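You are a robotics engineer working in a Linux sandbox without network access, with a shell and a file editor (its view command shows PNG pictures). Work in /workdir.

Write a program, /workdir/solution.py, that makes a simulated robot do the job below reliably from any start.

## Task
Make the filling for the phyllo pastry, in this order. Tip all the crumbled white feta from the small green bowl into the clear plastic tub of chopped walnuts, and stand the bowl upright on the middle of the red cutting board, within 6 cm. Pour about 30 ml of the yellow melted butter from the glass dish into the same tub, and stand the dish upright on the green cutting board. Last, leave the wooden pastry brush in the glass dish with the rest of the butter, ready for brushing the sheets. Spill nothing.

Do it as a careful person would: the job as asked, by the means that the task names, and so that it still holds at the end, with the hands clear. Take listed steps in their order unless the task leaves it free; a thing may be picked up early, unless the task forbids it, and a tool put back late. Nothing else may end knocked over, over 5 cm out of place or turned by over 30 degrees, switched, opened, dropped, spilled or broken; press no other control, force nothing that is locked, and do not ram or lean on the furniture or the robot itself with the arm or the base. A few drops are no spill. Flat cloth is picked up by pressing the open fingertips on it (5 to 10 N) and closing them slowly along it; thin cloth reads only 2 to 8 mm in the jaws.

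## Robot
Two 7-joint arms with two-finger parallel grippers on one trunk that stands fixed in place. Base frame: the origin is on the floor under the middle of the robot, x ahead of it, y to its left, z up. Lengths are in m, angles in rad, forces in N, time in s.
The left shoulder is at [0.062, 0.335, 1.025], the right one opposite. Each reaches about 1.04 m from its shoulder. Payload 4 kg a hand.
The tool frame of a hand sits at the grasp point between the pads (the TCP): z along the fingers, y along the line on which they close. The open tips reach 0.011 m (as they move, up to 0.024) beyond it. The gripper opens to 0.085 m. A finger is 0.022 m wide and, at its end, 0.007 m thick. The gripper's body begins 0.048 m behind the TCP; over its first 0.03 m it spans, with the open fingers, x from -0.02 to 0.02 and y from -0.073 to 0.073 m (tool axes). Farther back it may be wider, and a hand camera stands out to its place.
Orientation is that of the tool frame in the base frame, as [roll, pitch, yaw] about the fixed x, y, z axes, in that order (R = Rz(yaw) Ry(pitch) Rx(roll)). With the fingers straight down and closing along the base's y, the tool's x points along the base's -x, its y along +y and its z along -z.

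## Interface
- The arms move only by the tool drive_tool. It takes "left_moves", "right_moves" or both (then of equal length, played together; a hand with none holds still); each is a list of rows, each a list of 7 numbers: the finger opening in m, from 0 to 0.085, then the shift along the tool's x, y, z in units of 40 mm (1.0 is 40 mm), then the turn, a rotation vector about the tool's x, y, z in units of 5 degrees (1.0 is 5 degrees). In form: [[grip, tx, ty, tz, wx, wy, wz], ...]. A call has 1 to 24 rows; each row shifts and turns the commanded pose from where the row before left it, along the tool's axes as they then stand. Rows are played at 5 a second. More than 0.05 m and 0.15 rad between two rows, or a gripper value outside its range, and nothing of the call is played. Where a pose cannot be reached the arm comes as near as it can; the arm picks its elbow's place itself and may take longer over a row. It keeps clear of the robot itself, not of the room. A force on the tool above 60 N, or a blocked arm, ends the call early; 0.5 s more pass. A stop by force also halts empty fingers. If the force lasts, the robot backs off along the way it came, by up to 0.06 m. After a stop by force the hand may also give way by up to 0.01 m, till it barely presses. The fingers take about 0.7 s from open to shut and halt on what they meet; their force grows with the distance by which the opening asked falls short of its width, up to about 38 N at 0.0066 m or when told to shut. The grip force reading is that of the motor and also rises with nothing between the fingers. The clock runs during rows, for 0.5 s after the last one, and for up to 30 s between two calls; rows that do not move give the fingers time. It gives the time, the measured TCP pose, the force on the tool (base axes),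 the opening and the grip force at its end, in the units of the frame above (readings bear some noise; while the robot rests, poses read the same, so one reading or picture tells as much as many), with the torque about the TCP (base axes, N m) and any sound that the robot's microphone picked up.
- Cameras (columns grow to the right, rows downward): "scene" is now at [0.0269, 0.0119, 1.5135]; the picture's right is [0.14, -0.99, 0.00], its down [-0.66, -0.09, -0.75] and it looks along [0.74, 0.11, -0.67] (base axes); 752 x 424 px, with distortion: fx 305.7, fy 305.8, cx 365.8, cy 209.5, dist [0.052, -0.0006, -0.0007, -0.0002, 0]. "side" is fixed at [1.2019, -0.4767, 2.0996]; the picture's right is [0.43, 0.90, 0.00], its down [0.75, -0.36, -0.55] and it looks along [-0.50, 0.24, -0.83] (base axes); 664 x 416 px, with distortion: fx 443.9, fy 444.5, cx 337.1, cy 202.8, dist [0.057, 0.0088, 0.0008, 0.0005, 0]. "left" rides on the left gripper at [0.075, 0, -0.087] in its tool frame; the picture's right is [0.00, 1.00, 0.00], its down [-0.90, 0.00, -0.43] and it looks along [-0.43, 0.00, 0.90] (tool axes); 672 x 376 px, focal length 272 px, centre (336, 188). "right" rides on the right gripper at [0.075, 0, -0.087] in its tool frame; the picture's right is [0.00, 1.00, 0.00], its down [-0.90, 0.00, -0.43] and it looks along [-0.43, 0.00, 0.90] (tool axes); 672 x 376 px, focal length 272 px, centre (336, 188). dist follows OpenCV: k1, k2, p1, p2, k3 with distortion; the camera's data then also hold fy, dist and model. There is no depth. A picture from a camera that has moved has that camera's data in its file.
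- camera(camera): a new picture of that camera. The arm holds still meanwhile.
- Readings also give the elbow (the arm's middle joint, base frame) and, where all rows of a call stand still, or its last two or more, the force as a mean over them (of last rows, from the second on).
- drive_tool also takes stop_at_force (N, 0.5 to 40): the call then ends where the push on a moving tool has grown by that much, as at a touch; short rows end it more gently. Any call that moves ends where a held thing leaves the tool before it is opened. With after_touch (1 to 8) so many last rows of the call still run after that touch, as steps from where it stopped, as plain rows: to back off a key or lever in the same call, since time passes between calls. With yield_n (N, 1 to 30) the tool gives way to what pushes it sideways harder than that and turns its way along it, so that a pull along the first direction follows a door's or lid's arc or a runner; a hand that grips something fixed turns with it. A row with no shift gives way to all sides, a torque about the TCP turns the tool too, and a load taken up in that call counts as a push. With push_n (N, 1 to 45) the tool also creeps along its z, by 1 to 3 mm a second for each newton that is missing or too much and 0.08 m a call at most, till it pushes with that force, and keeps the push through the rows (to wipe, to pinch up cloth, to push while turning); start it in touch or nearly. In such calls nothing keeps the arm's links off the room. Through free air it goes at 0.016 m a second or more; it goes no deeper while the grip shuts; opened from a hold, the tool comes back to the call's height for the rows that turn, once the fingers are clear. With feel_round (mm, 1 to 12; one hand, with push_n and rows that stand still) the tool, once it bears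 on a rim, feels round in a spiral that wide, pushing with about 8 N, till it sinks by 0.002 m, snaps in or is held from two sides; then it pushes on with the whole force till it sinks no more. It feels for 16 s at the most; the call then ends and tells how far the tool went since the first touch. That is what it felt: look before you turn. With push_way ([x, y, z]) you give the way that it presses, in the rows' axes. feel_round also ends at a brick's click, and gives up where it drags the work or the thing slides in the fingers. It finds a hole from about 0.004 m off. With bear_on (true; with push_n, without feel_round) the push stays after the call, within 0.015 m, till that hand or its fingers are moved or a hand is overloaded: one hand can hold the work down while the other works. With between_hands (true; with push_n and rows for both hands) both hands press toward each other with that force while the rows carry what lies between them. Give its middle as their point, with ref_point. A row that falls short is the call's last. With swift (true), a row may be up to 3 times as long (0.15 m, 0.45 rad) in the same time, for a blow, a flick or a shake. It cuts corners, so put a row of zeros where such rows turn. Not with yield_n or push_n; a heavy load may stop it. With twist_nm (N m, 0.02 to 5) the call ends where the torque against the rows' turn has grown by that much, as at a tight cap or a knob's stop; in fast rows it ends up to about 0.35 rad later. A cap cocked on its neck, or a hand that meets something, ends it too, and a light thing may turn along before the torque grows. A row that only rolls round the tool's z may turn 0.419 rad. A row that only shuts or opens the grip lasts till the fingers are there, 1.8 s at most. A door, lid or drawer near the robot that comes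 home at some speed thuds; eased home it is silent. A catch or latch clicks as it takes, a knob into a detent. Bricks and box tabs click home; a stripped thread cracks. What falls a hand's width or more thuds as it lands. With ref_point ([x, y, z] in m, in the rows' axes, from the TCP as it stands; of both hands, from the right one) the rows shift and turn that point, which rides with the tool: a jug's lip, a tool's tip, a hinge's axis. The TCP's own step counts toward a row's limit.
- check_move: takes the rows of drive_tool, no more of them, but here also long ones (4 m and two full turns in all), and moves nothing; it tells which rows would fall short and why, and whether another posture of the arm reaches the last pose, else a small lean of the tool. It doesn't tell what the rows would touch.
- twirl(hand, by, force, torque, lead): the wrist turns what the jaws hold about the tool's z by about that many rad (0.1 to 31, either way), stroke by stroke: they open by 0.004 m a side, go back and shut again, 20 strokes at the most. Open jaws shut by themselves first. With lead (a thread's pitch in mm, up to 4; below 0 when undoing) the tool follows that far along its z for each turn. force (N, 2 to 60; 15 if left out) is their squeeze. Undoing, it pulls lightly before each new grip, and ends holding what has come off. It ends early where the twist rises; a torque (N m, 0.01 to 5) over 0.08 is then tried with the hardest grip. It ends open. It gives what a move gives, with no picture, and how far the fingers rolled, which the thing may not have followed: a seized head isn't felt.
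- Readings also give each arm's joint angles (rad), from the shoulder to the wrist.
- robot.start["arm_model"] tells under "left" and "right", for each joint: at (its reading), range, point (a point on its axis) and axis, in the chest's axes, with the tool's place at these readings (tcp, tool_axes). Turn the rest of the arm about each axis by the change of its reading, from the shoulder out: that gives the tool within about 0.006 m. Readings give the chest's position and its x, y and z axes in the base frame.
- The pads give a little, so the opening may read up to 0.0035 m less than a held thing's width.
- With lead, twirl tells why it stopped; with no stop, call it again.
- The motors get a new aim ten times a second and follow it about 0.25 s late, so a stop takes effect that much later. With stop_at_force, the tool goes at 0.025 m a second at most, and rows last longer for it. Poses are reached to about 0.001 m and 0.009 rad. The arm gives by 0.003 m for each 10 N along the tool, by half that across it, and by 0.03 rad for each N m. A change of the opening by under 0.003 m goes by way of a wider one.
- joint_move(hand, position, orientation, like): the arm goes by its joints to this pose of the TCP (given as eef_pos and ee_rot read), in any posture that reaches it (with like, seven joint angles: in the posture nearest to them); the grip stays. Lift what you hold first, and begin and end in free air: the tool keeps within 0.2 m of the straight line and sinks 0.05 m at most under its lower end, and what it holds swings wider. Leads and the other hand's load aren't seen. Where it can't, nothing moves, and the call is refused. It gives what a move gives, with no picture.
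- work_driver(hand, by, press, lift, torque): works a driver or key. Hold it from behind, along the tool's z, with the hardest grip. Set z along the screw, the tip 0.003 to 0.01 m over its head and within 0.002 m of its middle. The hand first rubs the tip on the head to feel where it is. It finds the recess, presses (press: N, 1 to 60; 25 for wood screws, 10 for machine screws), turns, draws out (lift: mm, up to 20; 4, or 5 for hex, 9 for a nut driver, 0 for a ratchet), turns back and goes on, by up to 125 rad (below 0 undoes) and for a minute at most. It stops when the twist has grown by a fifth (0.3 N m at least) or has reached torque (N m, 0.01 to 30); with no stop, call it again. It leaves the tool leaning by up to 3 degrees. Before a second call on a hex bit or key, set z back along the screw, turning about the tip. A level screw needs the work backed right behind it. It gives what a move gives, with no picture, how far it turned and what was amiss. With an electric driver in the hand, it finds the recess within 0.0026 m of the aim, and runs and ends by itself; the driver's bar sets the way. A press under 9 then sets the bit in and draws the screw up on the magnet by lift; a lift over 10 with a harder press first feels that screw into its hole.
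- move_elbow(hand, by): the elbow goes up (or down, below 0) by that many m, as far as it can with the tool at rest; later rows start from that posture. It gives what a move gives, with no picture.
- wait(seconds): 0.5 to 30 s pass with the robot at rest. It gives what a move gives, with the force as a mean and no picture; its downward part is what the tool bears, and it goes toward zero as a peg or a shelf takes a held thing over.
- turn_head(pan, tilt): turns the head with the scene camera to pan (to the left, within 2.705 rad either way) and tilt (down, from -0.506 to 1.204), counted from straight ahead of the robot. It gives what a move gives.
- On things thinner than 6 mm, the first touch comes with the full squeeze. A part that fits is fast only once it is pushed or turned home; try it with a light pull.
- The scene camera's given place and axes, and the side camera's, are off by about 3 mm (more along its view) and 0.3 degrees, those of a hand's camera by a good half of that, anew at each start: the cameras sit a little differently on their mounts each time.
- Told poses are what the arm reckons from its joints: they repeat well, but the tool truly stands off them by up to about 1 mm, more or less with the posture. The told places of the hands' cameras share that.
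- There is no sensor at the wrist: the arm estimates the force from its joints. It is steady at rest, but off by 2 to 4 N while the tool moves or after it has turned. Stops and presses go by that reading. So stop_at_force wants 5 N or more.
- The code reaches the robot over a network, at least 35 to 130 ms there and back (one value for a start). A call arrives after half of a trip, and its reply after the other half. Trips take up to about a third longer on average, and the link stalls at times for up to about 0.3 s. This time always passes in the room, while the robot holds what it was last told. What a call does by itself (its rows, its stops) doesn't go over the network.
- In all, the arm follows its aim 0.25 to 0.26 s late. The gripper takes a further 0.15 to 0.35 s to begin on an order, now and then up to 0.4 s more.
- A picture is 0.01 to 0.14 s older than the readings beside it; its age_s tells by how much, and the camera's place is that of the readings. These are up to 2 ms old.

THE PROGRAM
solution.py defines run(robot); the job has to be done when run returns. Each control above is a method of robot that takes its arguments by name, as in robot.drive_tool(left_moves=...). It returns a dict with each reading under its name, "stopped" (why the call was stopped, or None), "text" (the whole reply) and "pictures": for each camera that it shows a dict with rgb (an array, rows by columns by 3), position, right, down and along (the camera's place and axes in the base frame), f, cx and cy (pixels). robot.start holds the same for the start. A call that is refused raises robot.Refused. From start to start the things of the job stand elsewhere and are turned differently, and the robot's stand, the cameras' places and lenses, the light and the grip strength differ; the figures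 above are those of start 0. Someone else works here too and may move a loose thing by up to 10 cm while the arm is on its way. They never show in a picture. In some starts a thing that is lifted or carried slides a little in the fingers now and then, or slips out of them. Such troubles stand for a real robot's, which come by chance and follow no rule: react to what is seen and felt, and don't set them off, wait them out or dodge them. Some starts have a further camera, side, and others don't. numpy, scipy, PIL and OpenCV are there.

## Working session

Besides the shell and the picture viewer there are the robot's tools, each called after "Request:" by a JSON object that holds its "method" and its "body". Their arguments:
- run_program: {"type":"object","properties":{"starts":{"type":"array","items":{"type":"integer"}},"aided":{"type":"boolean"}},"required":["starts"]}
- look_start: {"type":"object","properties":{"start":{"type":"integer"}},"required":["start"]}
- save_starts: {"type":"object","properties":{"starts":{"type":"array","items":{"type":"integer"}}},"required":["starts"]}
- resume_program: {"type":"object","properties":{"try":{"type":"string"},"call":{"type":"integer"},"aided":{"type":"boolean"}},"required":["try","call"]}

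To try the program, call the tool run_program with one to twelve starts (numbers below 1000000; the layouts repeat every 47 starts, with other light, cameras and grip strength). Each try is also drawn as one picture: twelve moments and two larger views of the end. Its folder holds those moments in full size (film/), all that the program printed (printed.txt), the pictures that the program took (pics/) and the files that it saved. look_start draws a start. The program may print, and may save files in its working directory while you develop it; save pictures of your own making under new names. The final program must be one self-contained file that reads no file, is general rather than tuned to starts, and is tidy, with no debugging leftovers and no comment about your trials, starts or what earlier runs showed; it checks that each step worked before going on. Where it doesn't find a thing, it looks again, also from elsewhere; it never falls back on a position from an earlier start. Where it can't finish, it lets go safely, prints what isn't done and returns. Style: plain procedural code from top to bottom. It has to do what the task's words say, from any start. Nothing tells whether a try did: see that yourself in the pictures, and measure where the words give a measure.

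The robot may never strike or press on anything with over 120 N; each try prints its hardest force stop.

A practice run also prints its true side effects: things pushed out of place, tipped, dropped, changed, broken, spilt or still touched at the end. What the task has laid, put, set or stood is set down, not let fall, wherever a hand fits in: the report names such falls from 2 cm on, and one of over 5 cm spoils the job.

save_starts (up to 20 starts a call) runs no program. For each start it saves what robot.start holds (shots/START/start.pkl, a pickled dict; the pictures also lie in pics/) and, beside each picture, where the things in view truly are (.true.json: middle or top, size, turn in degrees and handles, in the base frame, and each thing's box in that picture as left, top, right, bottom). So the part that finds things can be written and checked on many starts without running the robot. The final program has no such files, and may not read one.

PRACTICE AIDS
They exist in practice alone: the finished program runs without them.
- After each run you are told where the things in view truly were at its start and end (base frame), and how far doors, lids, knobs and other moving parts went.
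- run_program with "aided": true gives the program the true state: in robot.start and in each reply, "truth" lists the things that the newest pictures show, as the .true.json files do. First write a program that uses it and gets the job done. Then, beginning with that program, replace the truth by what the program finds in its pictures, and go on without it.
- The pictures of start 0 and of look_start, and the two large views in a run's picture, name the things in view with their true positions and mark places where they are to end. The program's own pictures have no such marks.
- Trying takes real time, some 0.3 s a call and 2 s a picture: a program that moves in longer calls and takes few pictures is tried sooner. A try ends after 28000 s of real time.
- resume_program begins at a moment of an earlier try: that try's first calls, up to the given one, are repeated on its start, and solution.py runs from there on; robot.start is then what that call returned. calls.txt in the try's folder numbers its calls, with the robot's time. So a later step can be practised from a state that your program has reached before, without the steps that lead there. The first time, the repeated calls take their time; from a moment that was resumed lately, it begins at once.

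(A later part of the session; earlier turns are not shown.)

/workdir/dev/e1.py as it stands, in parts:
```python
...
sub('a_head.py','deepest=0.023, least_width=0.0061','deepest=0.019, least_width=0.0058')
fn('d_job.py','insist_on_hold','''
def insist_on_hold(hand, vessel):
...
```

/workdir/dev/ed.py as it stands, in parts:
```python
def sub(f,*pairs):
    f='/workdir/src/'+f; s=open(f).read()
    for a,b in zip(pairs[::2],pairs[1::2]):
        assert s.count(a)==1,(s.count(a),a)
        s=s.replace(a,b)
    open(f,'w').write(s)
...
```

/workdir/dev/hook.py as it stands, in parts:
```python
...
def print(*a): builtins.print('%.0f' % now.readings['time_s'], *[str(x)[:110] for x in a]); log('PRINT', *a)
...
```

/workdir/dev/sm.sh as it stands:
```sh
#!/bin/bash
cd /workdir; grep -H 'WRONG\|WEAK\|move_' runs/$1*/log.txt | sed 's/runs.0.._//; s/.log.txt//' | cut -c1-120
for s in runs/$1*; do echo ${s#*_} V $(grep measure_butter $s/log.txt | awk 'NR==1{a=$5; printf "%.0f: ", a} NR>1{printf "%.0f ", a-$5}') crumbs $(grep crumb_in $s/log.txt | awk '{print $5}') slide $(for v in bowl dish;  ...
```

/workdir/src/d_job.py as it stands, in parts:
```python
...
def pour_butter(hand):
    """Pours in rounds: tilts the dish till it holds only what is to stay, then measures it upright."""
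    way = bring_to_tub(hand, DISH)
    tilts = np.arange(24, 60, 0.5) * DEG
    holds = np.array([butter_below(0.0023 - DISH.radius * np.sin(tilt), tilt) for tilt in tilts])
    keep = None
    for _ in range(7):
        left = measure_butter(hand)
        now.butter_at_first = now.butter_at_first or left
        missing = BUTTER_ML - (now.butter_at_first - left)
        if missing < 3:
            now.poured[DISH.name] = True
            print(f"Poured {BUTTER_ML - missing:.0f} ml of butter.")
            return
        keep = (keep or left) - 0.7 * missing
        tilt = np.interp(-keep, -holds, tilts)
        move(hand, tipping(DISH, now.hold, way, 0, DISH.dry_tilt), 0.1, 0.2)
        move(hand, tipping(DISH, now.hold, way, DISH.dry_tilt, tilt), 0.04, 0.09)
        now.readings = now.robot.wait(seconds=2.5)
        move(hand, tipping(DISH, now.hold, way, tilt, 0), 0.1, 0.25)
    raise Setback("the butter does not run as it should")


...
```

View /workdir/dev/m1.png

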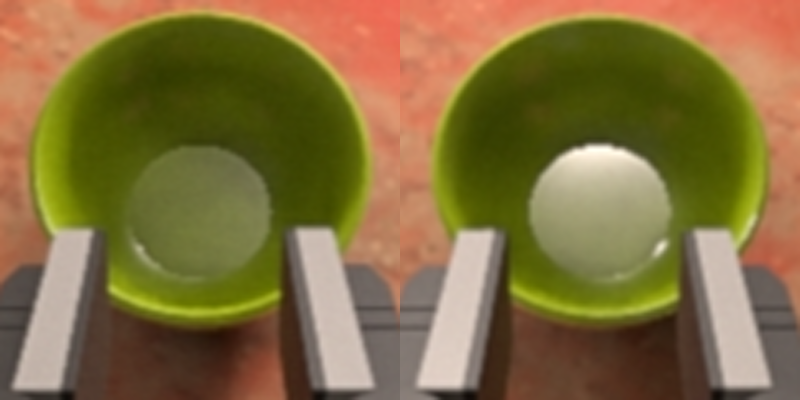

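Request:
{"method": "run_program", "body": {"starts": [35,40,82,87,130,134,178,183,226,231,277,281]}}

```text
start 35: the program ran to its end; ended at 385 s after 238 calls; force stops 0; side effects: none; picture: runs/033_start35/film.png
truly, at the start (base frame, m): pinch bowl middle [0.82, -0.298, 0.968], turned 113.0 degrees; deli tub middle [0.552, 0.104, 0.982], turned 90.0 degrees; red cutting board top [0.574, -0.189, 0.952], turned 82.0 degrees; butter dish middle [0.983, 0.084, 0.968], turned -71.0 degrees; green cutting board top [0.703, 0.465, 0.956], turned 90.0 degrees; pastry brush middle [0.619, -0.161, 0.957], turned 116.0 degrees; rear right hob knob middle [0.629, 0.233, 0.956], turned to 0.0 degrees (shut 0.0, open 240.0)
truly, at the end (base frame, m): pinch bowl middle [0.577, -0.168, 0.98], turned -74.0 degrees; deli tub middle [0.552, 0.104, 0.982], turned 90.0 degrees; red cutting board top [0.574, -0.189, 0.952], turned 82.0 degrees; butter dish middle [0.705, 0.481, 0.984], turned -88.0 degrees; green cutting board top [0.703, 0.465, 0.956], turned 90.0 degrees; pastry brush middle [0.748, 0.526, 1.021], turned -134.0 degrees; plastic wrapper middle [0.612, 0.845, 0.951], its own corners [[0.718, 0.791, 0.945], [0.743, 0.901, 0.944], [0.502, 0.911, 0.94], [0.49, 0.776, 0.94]], 70% lying open
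truly, parts that move: rear right hob knob turns from 0 (shut) to 240 (open) degrees: 0 at the start, 0 to 0 on the way, 0 at the end; cutlery drawer slides from 0 (shut) to 320 (open) mm: 0 at the start, 0 to 0 on the way, 0 at the end; rear left hob knob turns from 0 (shut) to 240 (open) degrees: 0 at the start, 0 to 0 on the way, 0 at the end; front left hob knob turns from 0 (shut) to 240 (open) degrees: 0 at the start, 0 to 0 on the way, 0 at the end; front right hob knob turns from 0 (shut) to 240 (open) degrees: 0 at the start, 0 to 0 on the way, 0 at the end; kitchen scale tare button slides from 0 (shut) to 2 (open) mm: -0 at the start, -0 to -0 on the way, -0 at the end
Setback: the brush slipped out of the fingers
Setback: the bowl has slid in the fingers
Poured 28 ml of butter.
Setback: the brush slipped out of the fingers

start 40: the program ran to its end; ended at 290 s after 178 calls; force stops 0; side effects: none; picture: runs/033_start40/film.png
truly, at the start (base frame, m): pinch bowl middle [0.984, -0.233, 0.968], turned -70.0 degrees; deli tub middle [0.45, 0.18, 0.982], turned -110.0 degrees; red cutting board top [0.574, -0.189, 0.952], turned 82.0 degrees; butter dish middle [0.896, -0.037, 0.968], turned 64.0 degrees; green cutting board top [0.703, 0.465, 0.956], turned 90.0 degrees; pastry brush middle [0.596, -0.135, 0.957], turned 133.0 degrees; cutting board middle [0.574, -0.169, 0.946], turned 82.0 degrees; rear right hob knob middle [0.629, 0.233, 0.956], turned to 0.0 degrees (shut 0.0, open 240.0)
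truly, at the end (base frame, m): pinch bowl middle [0.57, -0.172, 0.98], turned -95.0 degrees; deli tub middle [0.45, 0.18, 0.982], turned -110.0 degrees; red cutting board top [0.574, -0.189, 0.952], turned 82.0 degrees; butter dish middle [0.701, 0.471, 0.984], turned 121.0 degrees; green cutting board top [0.703, 0.465, 0.956], turned 90.0 degrees; pastry brush middle [0.744, 0.517, 1.021], turned -134.0 degrees; plastic wrapper middle [0.612, 0.845, 0.951], its own corners [[0.718, 0.791, 0.945], [0.743, 0.901, 0.944], [0.502, 0.911, 0.94], [0.49, 0.776, 0.94]], 70% lying open
truly, parts that move: rear right hob knob turns from 0 (shut) to 240 (open) degrees: 0 at the start, 0 to 0 on the way, 0 at the end; cutlery drawer slides from 0 (shut) to 320 (open) mm: 0 at the start, 0 to 0 on the way, 0 at the end; rear left hob knob turns from 0 (shut) to 240 (open) degrees: 0 at the start, 0 to 0 on the way, 0 at the end; front left hob knob turns from 0 (shut) to 240 (open) degrees: 0 at the start, 0 to 0 on the way, 0 at the end; front right hob knob turns from 0 (shut) to 240 (open) degrees: 0 at the start, 0 to 0 on the way, 0 at the end
Setback: the brush slipped out of the fingers
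Poured 29 ml of butter.

start 82: the program ran to its end; ended at 308 s after 184 calls; force stops 0; side effects: none; picture: runs/033_start82/film.png
truly, at the start (base frame, m): pinch bowl middle [0.82, -0.298, 0.968], turned 113.0 degrees; deli tub middle [0.552, 0.104, 0.982], turned 90.0 degrees; red cutting board top [0.574, -0.189, 0.952], turned 82.0 degrees; butter dish middle [0.983, 0.084, 0.968], turned -71.0 degrees; green cutting board top [0.703, 0.465, 0.956], turned 90.0 degrees; pastry brush middle [0.619, -0.161, 0.957], turned 116.0 degrees; rear right hob knob middle [0.629, 0.233, 0.956], turned to 0.0 degrees (shut 0.0, open 240.0)
truly, at the end (base frame, m): pinch bowl middle [0.578, -0.172, 0.98], turned -156.0 degrees; deli tub middle [0.552, 0.104, 0.982], turned 90.0 degrees; red cutting board top [0.574, -0.189, 0.952], turned 82.0 degrees; butter dish middle [0.703, 0.472, 0.984], turned -102.0 degrees; green cutting board top [0.703, 0.465, 0.956], turned 90.0 degrees; pastry brush middle [0.759, 0.441, 1.022], turned 150.0 degrees; plastic wrapper middle [0.612, 0.845, 0.951], its own corners [[0.718, 0.791, 0.945], [0.743, 0.901, 0.944], [0.502, 0.911, 0.94], [0.49, 0.776, 0.94]], 70% lying open
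truly, parts that move: rear right hob knob turns from 0 (shut) to 240 (open) degrees: 0 at the start, 0 to 0 on the way, 0 at the end; cutlery drawer slides from 0 (shut) to 320 (open) mm: 0 at the start, 0 to 0 on the way, 0 at the end; rear left hob knob turns from 0 (shut) to 240 (open) degrees: 0 at the start, 0 to 0 on the way, 0 at the end; front left hob knob turns from 0 (shut) to 240 (open) degrees: 0 at the start, 0 to 0 on the way, 0 at the end; front right hob knob turns from 0 (shut) to 240 (open) degrees: 0 at the start, 0 to 0 on the way, 0 at the end; kitchen scale tare button slides from 0 (shut) to 2 (open) mm: -0 at the start, -0 to -0 on the way, -0 at the end
Poured 28 ml of butter.
Setback: the fingers missed the brush

start 87: the program ran to its end; ended at 364 s after 215 calls; force stops 0; side effects: none; picture: runs/033_start87/film.png
truly, at the start (base frame, m): pinch bowl middle [0.984, -0.233, 0.968], turned -70.0 degrees; deli tub middle [0.45, 0.18, 0.982], turned -110.0 degrees; red cutting board top [0.574, -0.189, 0.952], turned 82.0 degrees; butter dish middle [0.896, -0.037, 0.968], turned 64.0 degrees; green cutting board top [0.703, 0.465, 0.956], turned 90.0 degrees; pastry brush middle [0.596, -0.135, 0.957], turned 133.0 degrees; cutting board middle [0.574, -0.169, 0.946], turned 82.0 degrees; rear right hob knob middle [0.629, 0.233, 0.956], turned to 0.0 degrees (shut 0.0, open 240.0)
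truly, at the end (base frame, m): pinch bowl middle [0.573, -0.164, 0.98], turned -93.0 degrees; deli tub middle [0.45, 0.18, 0.982], turned -110.0 degrees; red cutting board top [0.574, -0.189, 0.952], turned 82.0 degrees; butter dish middle [0.703, 0.475, 0.984], turned 138.0 degrees; green cutting board top [0.703, 0.465, 0.956], turned 90.0 degrees; pastry brush middle [0.748, 0.52, 1.021], turned -135.0 degrees; plastic wrapper middle [0.612, 0.845, 0.951], its own corners [[0.718, 0.791, 0.945], [0.743, 0.901, 0.944], [0.502, 0.911, 0.94], [0.49, 0.776, 0.94]], 70% lying open
truly, parts that move: rear right hob knob turns from 0 (shut) to 240 (open) degrees: 0 at the start, 0 to 0 on the way, 0 at the end; cutlery drawer slides from 0 (shut) to 320 (open) mm: 0 at the start, 0 to 0 on the way, 0 at the end; rear left hob knob turns from 0 (shut) to 240 (open) degrees: 0 at the start, 0 to 0 on the way, 0 at the end; front left hob knob turns from 0 (shut) to 240 (open) degrees: 0 at the start, 0 to 0 on the way, 0 at the end; front right hob knob turns from 0 (shut) to 240 (open) degrees: 0 at the start, 0 to 0 on the way, 0 at the end
Poured 30 ml of butter.

start 130: the program ran to its end; ended at 390 s after 229 calls; force stops 0; side effects: none; picture: runs/033_start130/film.png
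truly, at the start (base frame, m): pinch bowl middle [0.872, -0.345, 0.968], turned -168.0 degrees; deli tub middle [0.463, 0.101, 0.982], turned -114.0 degrees; red cutting board top [0.574, -0.239, 0.952], turned 82.0 degrees; butter dish middle [0.977, -0.021, 0.968], turned -114.0 degrees; green cutting board top [0.703, 0.415, 0.956], turned 90.0 degrees; pastry brush middle [0.548, -0.184, 0.957], turned -105.0 degrees; rear right hob knob middle [0.629, 0.183, 0.956], turned to 0.0 degrees (shut 0.0, open 240.0)
truly, at the end (base frame, m): pinch bowl middle [0.571, -0.216, 0.98], turned 145.0 degrees; deli tub middle [0.463, 0.101, 0.982], turned -114.0 degrees; red cutting board top [0.574, -0.239, 0.952], turned 82.0 degrees; butter dish middle [0.693, 0.42, 0.984], turned -140.0 degrees; green cutting board top [0.703, 0.415, 0.956], turned 90.0 degrees; pastry brush middle [0.738, 0.464, 1.021], turned -136.0 degrees; plastic wrapper middle [0.612, 0.795, 0.951], its own corners [[0.718, 0.741, 0.945], [0.743, 0.851, 0.944], [0.502, 0.861, 0.94], [0.49, 0.726, 0.94]], 70% lying open; serving spoon middle [0.688, -0.534, 0.95], turned -17.0 degrees
truly, parts that move: rear right hob knob turns from 0 (shut) to 240 (open) degrees: 0 at the start, 0 to 0 on the way, 0 at the end; cutlery drawer slides from 0 (shut) to 320 (open) mm: 0 at the start, 0 to 0 on the way, 0 at the end; rear left hob knob turns from 0 (shut) to 240 (open) degrees: 0 at the start, 0 to 0 on the way, 0 at the end; front left hob knob turns from 0 (shut) to 240 (open) degrees: 0 at the start, 0 to 0 on the way, 0 at the end; front right hob knob turns from 0 (shut) to 240 (open) degrees: 0 at the start, 0 to 0 on the way, 0 at the end; kitchen scale tare button slides from 0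 (shut) to 2 (open) mm: -0 at the start, -0 to -0 on the way, -0 at the end
Poured 31 ml of butter.

start 134: the program ran to its end; ended at 372 s after 221 calls; force stops 0; side effects: none; picture: runs/033_start134/film.png
truly, at the start (base frame, m): pinch bowl middle [0.984, -0.233, 0.968], turned -70.0 degrees; deli tub middle [0.45, 0.18, 0.982], turned -110.0 degrees; red cutting board top [0.574, -0.189, 0.952], turned 82.0 degrees; butter dish middle [0.896, -0.037, 0.968], turned 64.0 degrees; green cutting board top [0.703, 0.465, 0.956], turned 90.0 degrees; pastry brush middle [0.596, -0.135, 0.957], turned 133.0 degrees; cutting board middle [0.574, -0.169, 0.946], turned 82.0 degrees; rear right hob knob middle [0.629, 0.233, 0.956], turned to 0.0 degrees (shut 0.0, open 240.0)
truly, at the end (base frame, m): pinch bowl middle [0.578, -0.177, 0.98], turned -91.0 degrees; deli tub middle [0.45, 0.18, 0.982], turned -110.0 degrees; red cutting board top [0.574, -0.189, 0.952], turned 82.0 degrees; butter dish middle [0.713, 0.468, 0.984], turned 131.0 degrees; green cutting board top [0.703, 0.465, 0.956], turned 90.0 degrees; pastry brush middle [0.757, 0.512, 1.021], turned -134.0 degrees; plastic wrapper middle [0.612, 0.845, 0.951], its own corners [[0.718, 0.791, 0.945], [0.743, 0.901, 0.944], [0.502, 0.911, 0.94], [0.49, 0.776, 0.94]], 70% lying open
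truly, parts that move: rear right hob knob turns from 0 (shut) to 240 (open) degrees: 0 at the start, 0 to 0 on the way, 0 at the end; cutlery drawer slides from 0 (shut) to 320 (open) mm: 0 at the start, 0 to 0 on the way, 0 at the end; rear left hob knob turns from 0 (shut) to 240 (open) degrees: 0 at the start, 0 to 0 on the way, 0 at the end; front left hob knob turns from 0 (shut) to 240 (open) degrees: 0 at the start, 0 to 0 on the way, 0 at the end; front right hob knob turns from 0 (shut) to 240 (open) degrees: 0 at the start, 0 to 0 on the way, 0 at the end
Poured 28 ml of butter.
Setback: the fingers missed the brush

start 178: the program ran to its end; ended at 281 s after 169 calls; force stops 0; side effects: none; picture: runs/033_start178/film.png
truly, at the start (base frame, m): pinch bowl middle [0.92, -0.184, 0.968], turned -163.0 degrees; deli tub middle [0.503, 0.081, 0.982], turned 64.0 degrees; red cutting board top [0.624, -0.289, 0.952], turned 82.0 degrees; butter dish middle [0.906, -0.023, 0.968], turned -33.0 degrees; green cutting board top [0.753, 0.365, 0.956], turned 90.0 degrees; pastry brush middle [0.57, -0.248, 0.957], turned -136.0 degrees
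truly, at the end (base frame, m): pinch bowl middle [0.625, -0.263, 0.98], turned 138.0 degrees; deli tub middle [0.503, 0.081, 0.982], turned 64.0 degrees; red cutting board top [0.624, -0.289, 0.952], turned 82.0 degrees; butter dish middle [0.749, 0.386, 0.984], turned -29.0 degrees; green cutting board top [0.753, 0.365, 0.956], turned 90.0 degrees; pastry brush middle [0.794, 0.43, 1.021], turned -135.0 degrees; plastic wrapper middle [0.662, 0.746, 0.951], its own corners [[0.768, 0.691, 0.945], [0.792, 0.801, 0.944], [0.552, 0.811, 0.94], [0.539, 0.676, 0.94]], 70% lying open
truly, parts that move: cutlery drawer slides from 0 (shut) to 320 (open) mm: 0 at the start, 0 to 0 on the way, 0 at the end; rear right hob knob turns from 0 (shut) to 240 (open) degrees: 0 at the start, 0 to 0 on the way, 0 at the end; rear left hob knob turns from 0 (shut) to 240 (open) degrees: 0 at the start, 0 to 0 on the way, 0 at the end; front left hob knob turns from 0 (shut) to 240 (open) degrees: 0 at the start, 0 to 0 on the way, 0 at the end; front right hob knob turns from 0 (shut) to 240 (open) degrees: 0 at the start, 0 to 0 on the way, 0 at the end
Poured 30 ml of butter.

start 183: the program ran to its end; ended at 332 s after 193 calls; force stops 0; side effects: none; picture: runs/033_start183/film.png
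truly, at the start (base frame, m): pinch bowl middle [0.869, -0.36, 0.968], turned -54.0 degrees; deli tub middle [0.602, 0.004, 0.982], turned 90.0 degrees; red cutting board top [0.624, -0.289, 0.952], turned 82.0 degrees; butter dish middle [0.956, -0.085, 0.968], turned -91.0 degrees; green cutting board top [0.753, 0.365, 0.956], turned 90.0 degrees; pastry brush middle [0.61, -0.228, 0.957], turned 67.0 degrees; rear right hob knob middle [0.679, 0.133, 0.956], turned to 0.0 degrees (shut 0.0, open 240.0); cutting board middle [0.753, 0.377, 0.95], turned 91.0 degrees
truly, at the end (base frame, m): pinch bowl middle [0.625, -0.273, 0.98], turned 45.0 degrees; deli tub middle [0.602, 0.004, 0.982], turned 90.0 degrees; red cutting board top [0.624, -0.289, 0.952], turned 82.0 degrees; butter dish middle [0.698, 0.318, 0.984], turned -64.0 degrees; green cutting board top [0.753, 0.365, 0.956], turned 90.0 degrees; pastry brush middle [0.743, 0.273, 1.02], turned 135.0 degrees; plastic wrapper middle [0.662, 0.746, 0.951], its own corners [[0.768, 0.691, 0.945], [0.792, 0.801, 0.944], [0.552, 0.811, 0.94], [0.539, 0.676, 0.94]], 70% lying open
truly, parts that move: rear right hob knob turns from 0 (shut) to 240 (open) degrees: 0 at the start, 0 to 0 on the way, 0 at the end; cutlery drawer slides from 0 (shut) to 320 (open) mm: 0 at the start, 0 to 0 on the way, 0 at the end; rear left hob knob turns from 0 (shut) to 240 (open) degrees: 0 at the start, 0 to 0 on the way, 0 at the end; front left hob knob turns from 0 (shut) to 240 (open) degrees: 0 at the start, 0 to 0 on the way, 0 at the end; front right hob knob turns from 0 (shut) to 240 (open) degrees: 0 at the start, 0 to 0 on the way, 0 at the end
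Setback: the brush is not where it was
Poured 29 ml of butter.

start 226: the program ran to its end; ended at 336 s after 217 calls; force stops 0; side effects: none; picture: runs/033_start226/film.png
truly, at the start (base frame, m): pinch bowl middle [0.951, -0.301, 0.968], turned 13.0 degrees; deli tub middle [0.471, 0.18, 0.982], turned 178.0 degrees; red cutting board top [0.574, -0.189, 0.952], turned 82.0 degrees; butter dish middle [0.878, 0.03, 0.968], turned -141.0 degrees; green cutting board top [0.703, 0.465, 0.956], turned 90.0 degrees; pastry brush middle [0.54, -0.125, 0.957], turned -147.0 degrees; rear right hob knob middle [0.629, 0.233, 0.956], turned to 0.0 degrees (shut 0.0, open 240.0)
truly, at the end (base frame, m): pinch bowl middle [0.575, -0.168, 0.98], turned 115.0 degrees; deli tub middle [0.471, 0.18, 0.982], turned 178.0 degrees; red cutting board top [0.574, -0.189, 0.952], turned 82.0 degrees; butter dish middle [0.7, 0.475, 0.984], turned -178.0 degrees; green cutting board top [0.703, 0.465, 0.956], turned 90.0 degrees; pastry brush middle [0.745, 0.519, 1.021], turned -135.0 degrees; plastic wrapper middle [0.612, 0.846, 0.951], its own corners [[0.718, 0.791, 0.945], [0.742, 0.901, 0.944], [0.502, 0.911, 0.94], [0.489, 0.776, 0.94]], 70% lying open
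truly, parts that move: rear right hob knob turns from 0 (shut) to 240 (open) degrees: 0 at the start, 0 to 0 on the way, 0 at the end; cutlery drawer slides from 0 (shut) to 320 (open) mm: 0 at the start, 0 to 0 on the way, 0 at the end; rear left hob knob turns from 0 (shut) to 240 (open) degrees: 0 at the start, 0 to 0 on the way, 0 at the end; front left hob knob turns from 0 (shut) to 240 (open) degrees: 0 at the start, 0 to 0 on the way, 0 at the end; front right hob knob turns from 0 (shut) to 240 (open) degrees: 0 at the start, 0 to 0 on the way, 0 at the end; kitchen scale tare button slides from 0 (shut) to 2 (open) mm: -0 at the start, -0 to -0 on the way, -0 at the end
Setback: the brush slipped out of the fingers
Setback: the bowl has slid in the fingers
Poured 31 ml of butter.

start 231: the program ran to its end; ended at 311 s after 193 calls; force stops 0; side effects: none; picture: runs/033_start231/film.png
truly, at the start (base frame, m): pinch bowl middle [0.979, -0.243, 0.968], turned 64.0 degrees; deli tub middle [0.467, 0.134, 0.982], turned 173.0 degrees; red cutting board top [0.574, -0.189, 0.952], turned 82.0 degrees; butter dish middle [0.834, -0.016, 0.968], turned -105.0 degrees; green cutting board top [0.703, 0.465, 0.956], turned 90.0 degrees; pastry brush middle [0.499, -0.192, 0.957], turned -84.0 degrees; rear right hob knob middle [0.629, 0.233, 0.956], turned to 0.0 degrees (shut 0.0, open 240.0)
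truly, at the end (base frame, m): pinch bowl middle [0.582, -0.174, 0.98], turned 42.0 degrees; deli tub middle [0.467, 0.134, 0.982], turned 173.0 degrees; red cutting board top [0.574, -0.189, 0.952], turned 82.0 degrees; butter dish middle [0.711, 0.472, 0.984], turned -148.0 degrees; green cutting board top [0.703, 0.465, 0.956], turned 90.0 degrees; pastry brush middle [0.756, 0.518, 1.021], turned -135.0 degrees; plastic wrapper middle [0.612, 0.845, 0.951], its own corners [[0.718, 0.791, 0.945], [0.743, 0.901, 0.944], [0.502, 0.911, 0.94], [0.49, 0.776, 0.94]], 70% lying open
truly, parts that move: rear right hob knob turns from 0 (shut) to 240 (open) degrees: 0 at the start, 0 to 0 on the way, 0 at the end; cutlery drawer slides from 0 (shut) to 320 (open) mm: 0 at the start, 0 to 0 on the way, 0 at the end; rear left hob knob turns from 0 (shut) to 240 (open) degrees: 0 at the start, 0 to 0 on the way, 0 at the end; front left hob knob turns from 0 (shut) to 240 (open) degrees: 0 at the start, 0 to 0 on the way, 0 at the end; front right hob knob turns from 0 (shut) to 240 (open) degrees: 0 at the start, 0 to 0 on the way, 0 at the end; kitchen scale tare button slides from 0 (shut) to 2 (open) mm: -0 at the start, -0 to -0 on the way, -0 at the end
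Setback: the brush slipped out of the fingers
Poured 31 ml of butter.

start 277: the program ran to its end; ended at 359 s after 209 calls; force stops 0; side effects: none; picture: runs/033_start277/film.png
truly, at the start (base frame, m): pinch bowl middle [0.869, -0.36, 0.968], turned -54.0 degrees; deli tub middle [0.602, 0.004, 0.982], turned 90.0 degrees; red cutting board top [0.624, -0.289, 0.952], turned 82.0 degrees; butter dish middle [0.956, -0.085, 0.968], turned -91.0 degrees; green cutting board top [0.753, 0.365, 0.956], turned 90.0 degrees; pastry brush middle [0.61, -0.228, 0.957], turned 67.0 degrees
truly, at the end (base frame, m): pinch bowl middle [0.624, -0.275, 0.98], turned 44.0 degrees; deli tub middle [0.602, 0.004, 0.982], turned 90.0 degrees; red cutting board top [0.624, -0.289, 0.952], turned 82.0 degrees; butter dish middle [0.7, 0.265, 0.984], turned -54.0 degrees; green cutting board top [0.753, 0.365, 0.956], turned 90.0 degrees; pastry brush middle [0.637, 0.265, 1.021], turned 0.0 degrees; plastic wrapper middle [0.662, 0.746, 0.951], its own corners [[0.768, 0.691, 0.945], [0.792, 0.801, 0.944], [0.552, 0.811, 0.94], [0.539, 0.676, 0.94]], 70% lying open
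truly, parts that move: cutlery drawer slides from 0 (shut) to 320 (open) mm: 0 at the start, 0 to 0 on the way, 0 at the end; rear right hob knob turns from 0 (shut) to 240 (open) degrees: 0 at the start, 0 to 0 on the way, 0 at the end; rear left hob knob turns from 0 (shut) to 240 (open) degrees: 0 at the start, 0 to 0 on the way, 0 at the end; front left hob knob turns from 0 (shut) to 240 (open) degrees: 0 at the start, 0 to 0 on the way, 0 at the end; front right hob knob turns from 0 (shut) to 240 (open) degrees: 0 at the start, 0 to 0 on the way, 0 at the end
Setback: the fingers missed the brush
Poured 31 ml of butter.

start 281: the program ran to its end; ended at 342 s after 208 calls; force stops 0; side effects: none; picture: runs/033_start281/film.png
truly, at the start (base frame, m): pinch bowl middle [0.89, -0.254, 0.968], turned 137.0 degrees; deli tub middle [0.493, 0.134, 0.982], turned -120.0 degrees; red cutting board top [0.624, -0.239, 0.952], turned 82.0 degrees; butter dish middle [0.924, -0.06, 0.968], turned -129.0 degrees; green cutting board top [0.753, 0.415, 0.956], turned 90.0 degrees; pastry brush middle [0.675, -0.207, 0.957], turned -116.0 degrees
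truly, at the end (base frame, m): pinch bowl middle [0.618, -0.225, 0.98], turned -130.0 degrees; deli tub middle [0.493, 0.134, 0.982], turned -120.0 degrees; red cutting board top [0.624, -0.239, 0.952], turned 82.0 degrees; butter dish middle [0.749, 0.424, 0.984], turned -65.0 degrees; green cutting board top [0.753, 0.415, 0.956], turned 90.0 degrees; pastry brush middle [0.793, 0.47, 1.021], turned -135.0 degrees; plastic wrapper middle [0.662, 0.795, 0.951], its own corners [[0.768, 0.741, 0.945], [0.793, 0.851, 0.944], [0.552, 0.861, 0.94], [0.54, 0.726, 0.94]], 70% lying open
truly, parts that move: cutlery drawer slides from 0 (shut) to 320 (open) mm: 0 at the start, 0 to 0 on the way, 0 at the end; rear right hob knob turns from 0 (shut) to 240 (open) degrees: 0 at the start, 0 to 0 on the way, 0 at the end; rear left hob knob turns from 0 (shut) to 240 (open) degrees: 0 at the start, 0 to 0 on the way, 0 at the end; front left hob knob turns from 0 (shut) to 240 (open) degrees: 0 at the start, 0 to 0 on the way, 0 at the end; front right hob knob turns from 0 (shut) to 240 (open) degrees: 0 at the start, 0 to 0 on the way, 0 at the end
Poured 37 ml of butter.
Setback: the brush is not where it was
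```

```bash
cd /workdir/dev; export OMP_NUM_THREADS=1; cp ../solution.py solution_033.py; cp -r ../src src_v6; timeout 560 python3 ver.py '033*' | cut -c1-90; cat ../runs/033_start281/calls.txt | sed -n 105,175p | awk '{printf "%s %s %s; ",$1,$2,substr($4,1,5)}'; ls ../runs/033_start281/pics/*.png | xargs -n1 basename | tr '\n' ' '; ./sm.sh 026 | grep " V "; ./sm.sh 027 | grep " V "; ./sm.sh 028 | grep " V "
```

```text
033_start130 standing dish ml before [106, 121] after [89, 83, 106] | Poured 31 ml of butt
033_start134 standing dish ml before [96, 115] after [90, 87] | Poured 28 ml of butter. / 
033_start178 standing dish ml before [112, 117] after [83, 83, 108] | Poured 30 ml of butt
033_start183 standing dish ml before [115, 104] after [84, 94] | Setback: the brush is not
033_start226 standing dish ml before [118, 113, 110] after [86, 85, 112] | Setback: the br
033_start231 standing dish ml before [116, 106, 111] after [86, 85, 107] | Setback: the br
033_start277 standing dish ml before [97, 103] after [80, 88, 101, 113, 109] | Setback: th
033_start281 standing dish ml before [115, 116] after [84, 77] | Poured 37 ml of butter. /
033_start35 standing dish ml before [113, 124] after [87, 86, 112] | Setback: the brush sl
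033_start40 standing dish ml before [114, 107, 116] after [91, 87, 115] | Setback: the bru
033_start82 standing dish ml before [111, 122] after [89, 89, 118] | Poured 28 ml of butte
033_start87 standing dish ml before [112, 95, 115] after [89, 85] | Poured 30 ml of butter
105 172.2 camer; 106 175.9 drive; 107 176.0 check; 108 179.5 drive; 109 182.9 drive; 110 183.0 camer; 111 183.6 check; 112 186.4 drive; 113 188.0 wait; 114 188.1 camer; 115 189.6 wait; 116 189.7 camer; 117 193.5 drive; 118 197.3 drive; 119 200.4 wait; 120 204.2 drive; 121 205.7 wait; 122 205.8 camer; 123 207.3 wait; 124 207.3 camer; 125 211.2 drive; 126 214.0 drive; 127 216.8 drive; 128 219.9 wait; 129 223.7 drive; 130 225.3 wait; 131 225.4 camer; 132 226.9 wait; 133 227.0 camer; 134 227.5 check; 135 230.7 drive; 136 231.9 move_; 137 235.3 drive; 138 235.3 camer; 139 237.8 drive; 140 240.2 drive; 141 241.4 drive; 142 243.4 drive; 143 243.5 camer; 144 243.7 check; 145 246.0 drive; 146 248.2 drive; 147 248.3 camer; 148 249.2 check; 149 251.8 drive; 150 251.8 camer; 151 252.1 check; 152 254.7 drive; 153 254.8 camer; 154 255.6 check; 155 257.9 drive; 156 260.1 drive; 157 262.3 drive; 158 264.5 drive; 159 264.6 check; 160 267.7 drive; 161 270.1 drive; 162 272.5 drive; 163 272.6 camer; 164 275.3 drive; 165 276.4 drive; 166 279.2 drive; 167 280.8 wait; 168 280.9 check; 169 283.5 drive; 170 285.3 drive; 171 287.1 drive; 172 288.3 drive; 173 290.5 drive; 174 290.5 check; 175 292.6 drive; 000_left.png 000_right.png 000_scene.png 000_side.png 006_scene.png 012_right.png 018_right.png 037_right.png 040_right.png 045_right.png 049_right.png 054_right.png 059_right.png 070_right.png 074_right.png 092_right.png 098_right.png 102_right.png 105_right.png 114_left.png 119_left.png 125_left.png 129_left.png 135_left.png 140_left.png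 142_left.png 149_left.png 151_left.png 160_left.png 162_left.png 167_left.png 173_left.png 177_left.png 181_left.png 184_left.png 195_right.png 209_right.png 219_left.png 227_left.png 239_left.png 244_scene.png start47 V 122: 16 24 31 crumbs False False slide 7 5 checks 0 max F 8
start48 V 119: 15 30 crumbs False False slide 7 8 checks 0 max F 9
start52 V 122: 17 31 crumbs False False slide 5 4 checks 0 max F 9
start55 V 121: 16 30 crumbs False False slide 3 3 checks 0 max F 8
start56 V 115: 15 32 crumbs False False slide 3 3 checks 0 max F 10
start57 V 118: 16 33 crumbs False False slide 4 4 checks 0 max F 8
start62 V 123: 20 29 crumbs False False slide -3 -1 checks 0 max F 7
start69 V 121: 16 33 crumbs False False slide 4 4 checks 0 max F 6
start70 V 121: 14 32 crumbs False False slide 0 3 checks 0 max F 7
start77 V crumbs slide 10 checks 0 max F 12
start81 V 122: 18 22 31 crumbs False False False False slide 11 8 checks 0 max F 8
start95 V 118: 16 29 crumbs False False slide 5 5 checks 0 max F 10
start102 V 121: 15 28 crumbs False False slide 14 4 checks 0 max F 11
start109 V 124: 12 24 30 crumbs False False slide -0 1 checks 0 max F 8
start116 V 122: 19 25 30 crumbs False False slide 7 4 checks 0 max F 7
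start117 V 123: 16 28 crumbs False False slide 0 4 checks 0 max F 9
start128 V 119: -1 16 32 crumbs False False slide 8 2 checks 0 max F 7
start142 V 121: 8 16 29 crumbs False False slide 8 8 checks 0 max F 6
start53 V 122: 19 25 26 26 29 crumbs False False slide 5 10 checks 0 max F 8
start54 V 120: 7 20 27 31 crumbs False False slide 3 6 checks 0 max F 10
start77 V 125: 14 22 29 crumbs False False slide 8 6 checks 0 max F 10
start79 V 118: 4 16 30 crumbs False False slide 1 6 checks 0 max F 8
start102 V 120: 18 30 crumbs False True False False slide 7 5 checks 0 max F 12
start103 V 115: 14 34 crumbs False False slide 0 2 checks 0 max F 10
start106 V 121: 19 26 32 crumbs False False slide 4 5 checks 0 max F 12
start110 V 117: 15 32 crumbs True False False slide 3 4 checks 0 max F 6
start116 V 122: 17 28 crumbs False False slide 2 2 checks 0 max F 7
start142 V 119: 17 28 crumbs False False slide 8 6 checks 0 max F 6
start49 V 121: 18 30 crumbs True False False slide 13 7 checks 0 max F 7
start57 V 119: 16 29 crumbs True False False slide 13 5 checks 0 max F 8
start68 V 123: 15 28 crumbs False False slide 7 4 checks 0 max F 14
start70 V 90: 18 32 crumbs True False False slide -0 4 checks 0 max F 9
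start77 V 121: 19 24 37 crumbs False False slide -0 9 checks 0 max F 12
start81 V crumbs True slide 1 21 checks 0 max F 9
```

View /workdir/dev/m1.png

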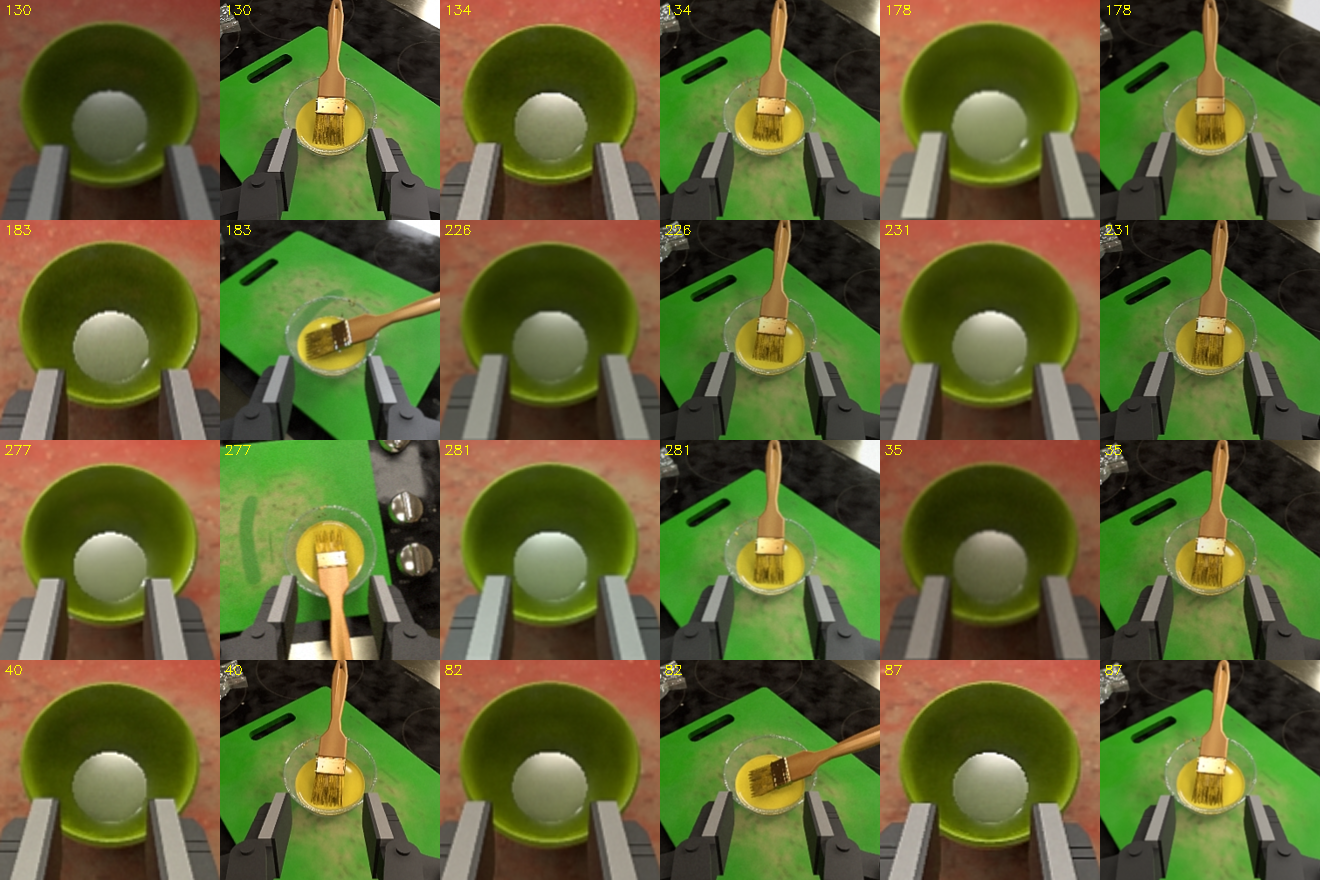

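```bash
cd /workdir/dev; export OMP_NUM_THREADS=1; (for r in 024 025 026 028 029; do ./sm.sh $r | grep " V "; done) > rounds.txt; python3 - <<'E'
import re,numpy as np
X=[];first=[]
for l in open('rounds.txt'):
    m=re.search(r'V (\d+): ([-\d ]+) crumbs',l)
    if not m: continue
    v=[int(x) for x in m[2].split()]; first.append(v[0])
    for i,(a,b) in enumerate(zip(v,v[1:])): X.append((i,0.7*(30-a),b-a))
X=np.array(X); print('first',np.mean(first),np.std(first))
for s in (X[:,0]==0,X[:,0]>0,X[:,0]>=0):
    c=np.polyfit(X[s,1],X[s,2],1); print(s.sum(),c,np.std(X[s,2]-np.polyval(c,X[s,1])),X[s,1].mean(),X[s,2].mean())
# model: each round approaches (target + bias + noise) by a share
rng=np.random.default_rng(0)
def sim(g,t,n=20000,ret=False):
    out=[];R=[];XX=[]
    for _ in range(n):
        bias=rng.normal(1.5,1.0); p=0; k=0; m=0; e0=rng.normal(0,1.0); r=0
        while 30-m>=t and r<7:
            dk=(0.7 if r==0 else g)*(30-m); k+=dk
            p+=max(0,(0.68 if r==0 else 0.8)*(k+bias+rng.normal(0,2.8 if r else 3.6)-p)); m2=p+e0+rng.normal(0,0.8); XX.append((r,dk,m2-m)); m=m2; r+=1
        out.append(p);R.append(r)
    if ret:
        XX=np.array(XX)
        for s in (XX[:,0]==0,XX[:,0]==1,XX[:,0]>1): print('  sim',XX[s,1].mean(),XX[s,2].mean(),XX[s,2].std())
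    return np.round(np.percentile(out,[0.5,5,50,95,99.5]),1),np.round(np.mean(R),1),np.mean(np.array(R)>=7)
print(sim(0.7,3,ret=True))
for g in (0.7,0.6,0.5,0.4):
    for t in (3,2.5,2): print(g,t,sim(g,t,5000))
E
```

```text
first 19.09259259259259 5.631487266612543
49 [ 1.60890939 -2.62481034] 3.0870243318106247 8.557142857142857 11.142857142857142
16 [ 2.34533183 -1.90551181] 2.05946298710989 3.2375 5.6875
65 [1.33550468 0.12067299] 3.058697933898672 7.247692307692307 9.8
  sim 21.0 15.281120399346097 2.8346817074460477
  sim 10.30321572045773 14.02425994213021 4.288486327209392
  sim 3.12779612033639 7.431905124637403 3.1047487769725626
(array([25.5, 27. , 30.4, 35.4, 38.8]), np.float64(2.2), np.float64(0.0))
0.7 3 (array([25.4, 27. , 30.4, 35.4, 38.4]), np.float64(2.2), np.float64(0.0))
0.7 2.5 (array([25.9, 27.3, 30.7, 35.9, 38.8]), np.float64(2.2), np.float64(0.0))
0.7 2 (array([26.2, 27.7, 31. , 36.1, 38.8]), np.float64(2.3), np.float64(0.0))
0.6 3 (array([25.2, 26.7, 30. , 35.2, 37.9]), np.float64(2.4), np.float64(0.0))
0.6 2.5 (array([25.6, 27. , 30.5, 35.5, 38.1]), np.float64(2.4), np.float64(0.0))
0.6 2 (array([26.1, 27.5, 30.7, 35.6, 38.2]), np.float64(2.5), np.float64(0.0))
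0.5 3 (array([25.1, 26.4, 29.6, 34.3, 36.9]), np.float64(2.6), np.float64(0.0))
0.5 2.5 (array([25.5, 26.9, 30.1, 34.7, 37.5]), np.float64(2.7), np.float64(0.0))
0.5 2 (array([25.7, 27.2, 30.4, 34.8, 37.2]), np.float64(2.8), np.float64(0.0))
0.4 3 (array([24.9, 26.3, 29.4, 33.7, 36.5]), np.float64(2.8), np.float64(0.0))
0.4 2.5 (array([25.3, 26.7, 29.8, 33.8, 36.3]), np.float64(3.0), np.float64(0.0))
0.4 2 (array([25.8, 27.1, 30.1, 34.1, 36.4]), np.float64(3.1), np.float64(0.0002))
```

```bash
cd /workdir/dev; export OMP_NUM_THREADS=1; python3 - <<'E'
from ed import *
sub('d_job.py','''        keep = (keep or left) - 0.7 * missing
''','''        keep = keep - 0.5 * missing if keep else left - 0.8 * missing
''','''    keep = None
    for _ in range(7):''','''    keep = None
    for _ in range(8):''')
E
./build.sh; diff -r src_v6 ../src; cp ../solution.py solution_034.py
```

```text
diff -r src_v6/d_job.py ../src/d_job.py
335c335
<     for _ in range(7):
---
>     for _ in range(8):
343c343
<         keep = (keep or left) - 0.7 * missing
---
>         keep = keep - 0.5 * missing if keep else left - 0.8 * missing
```

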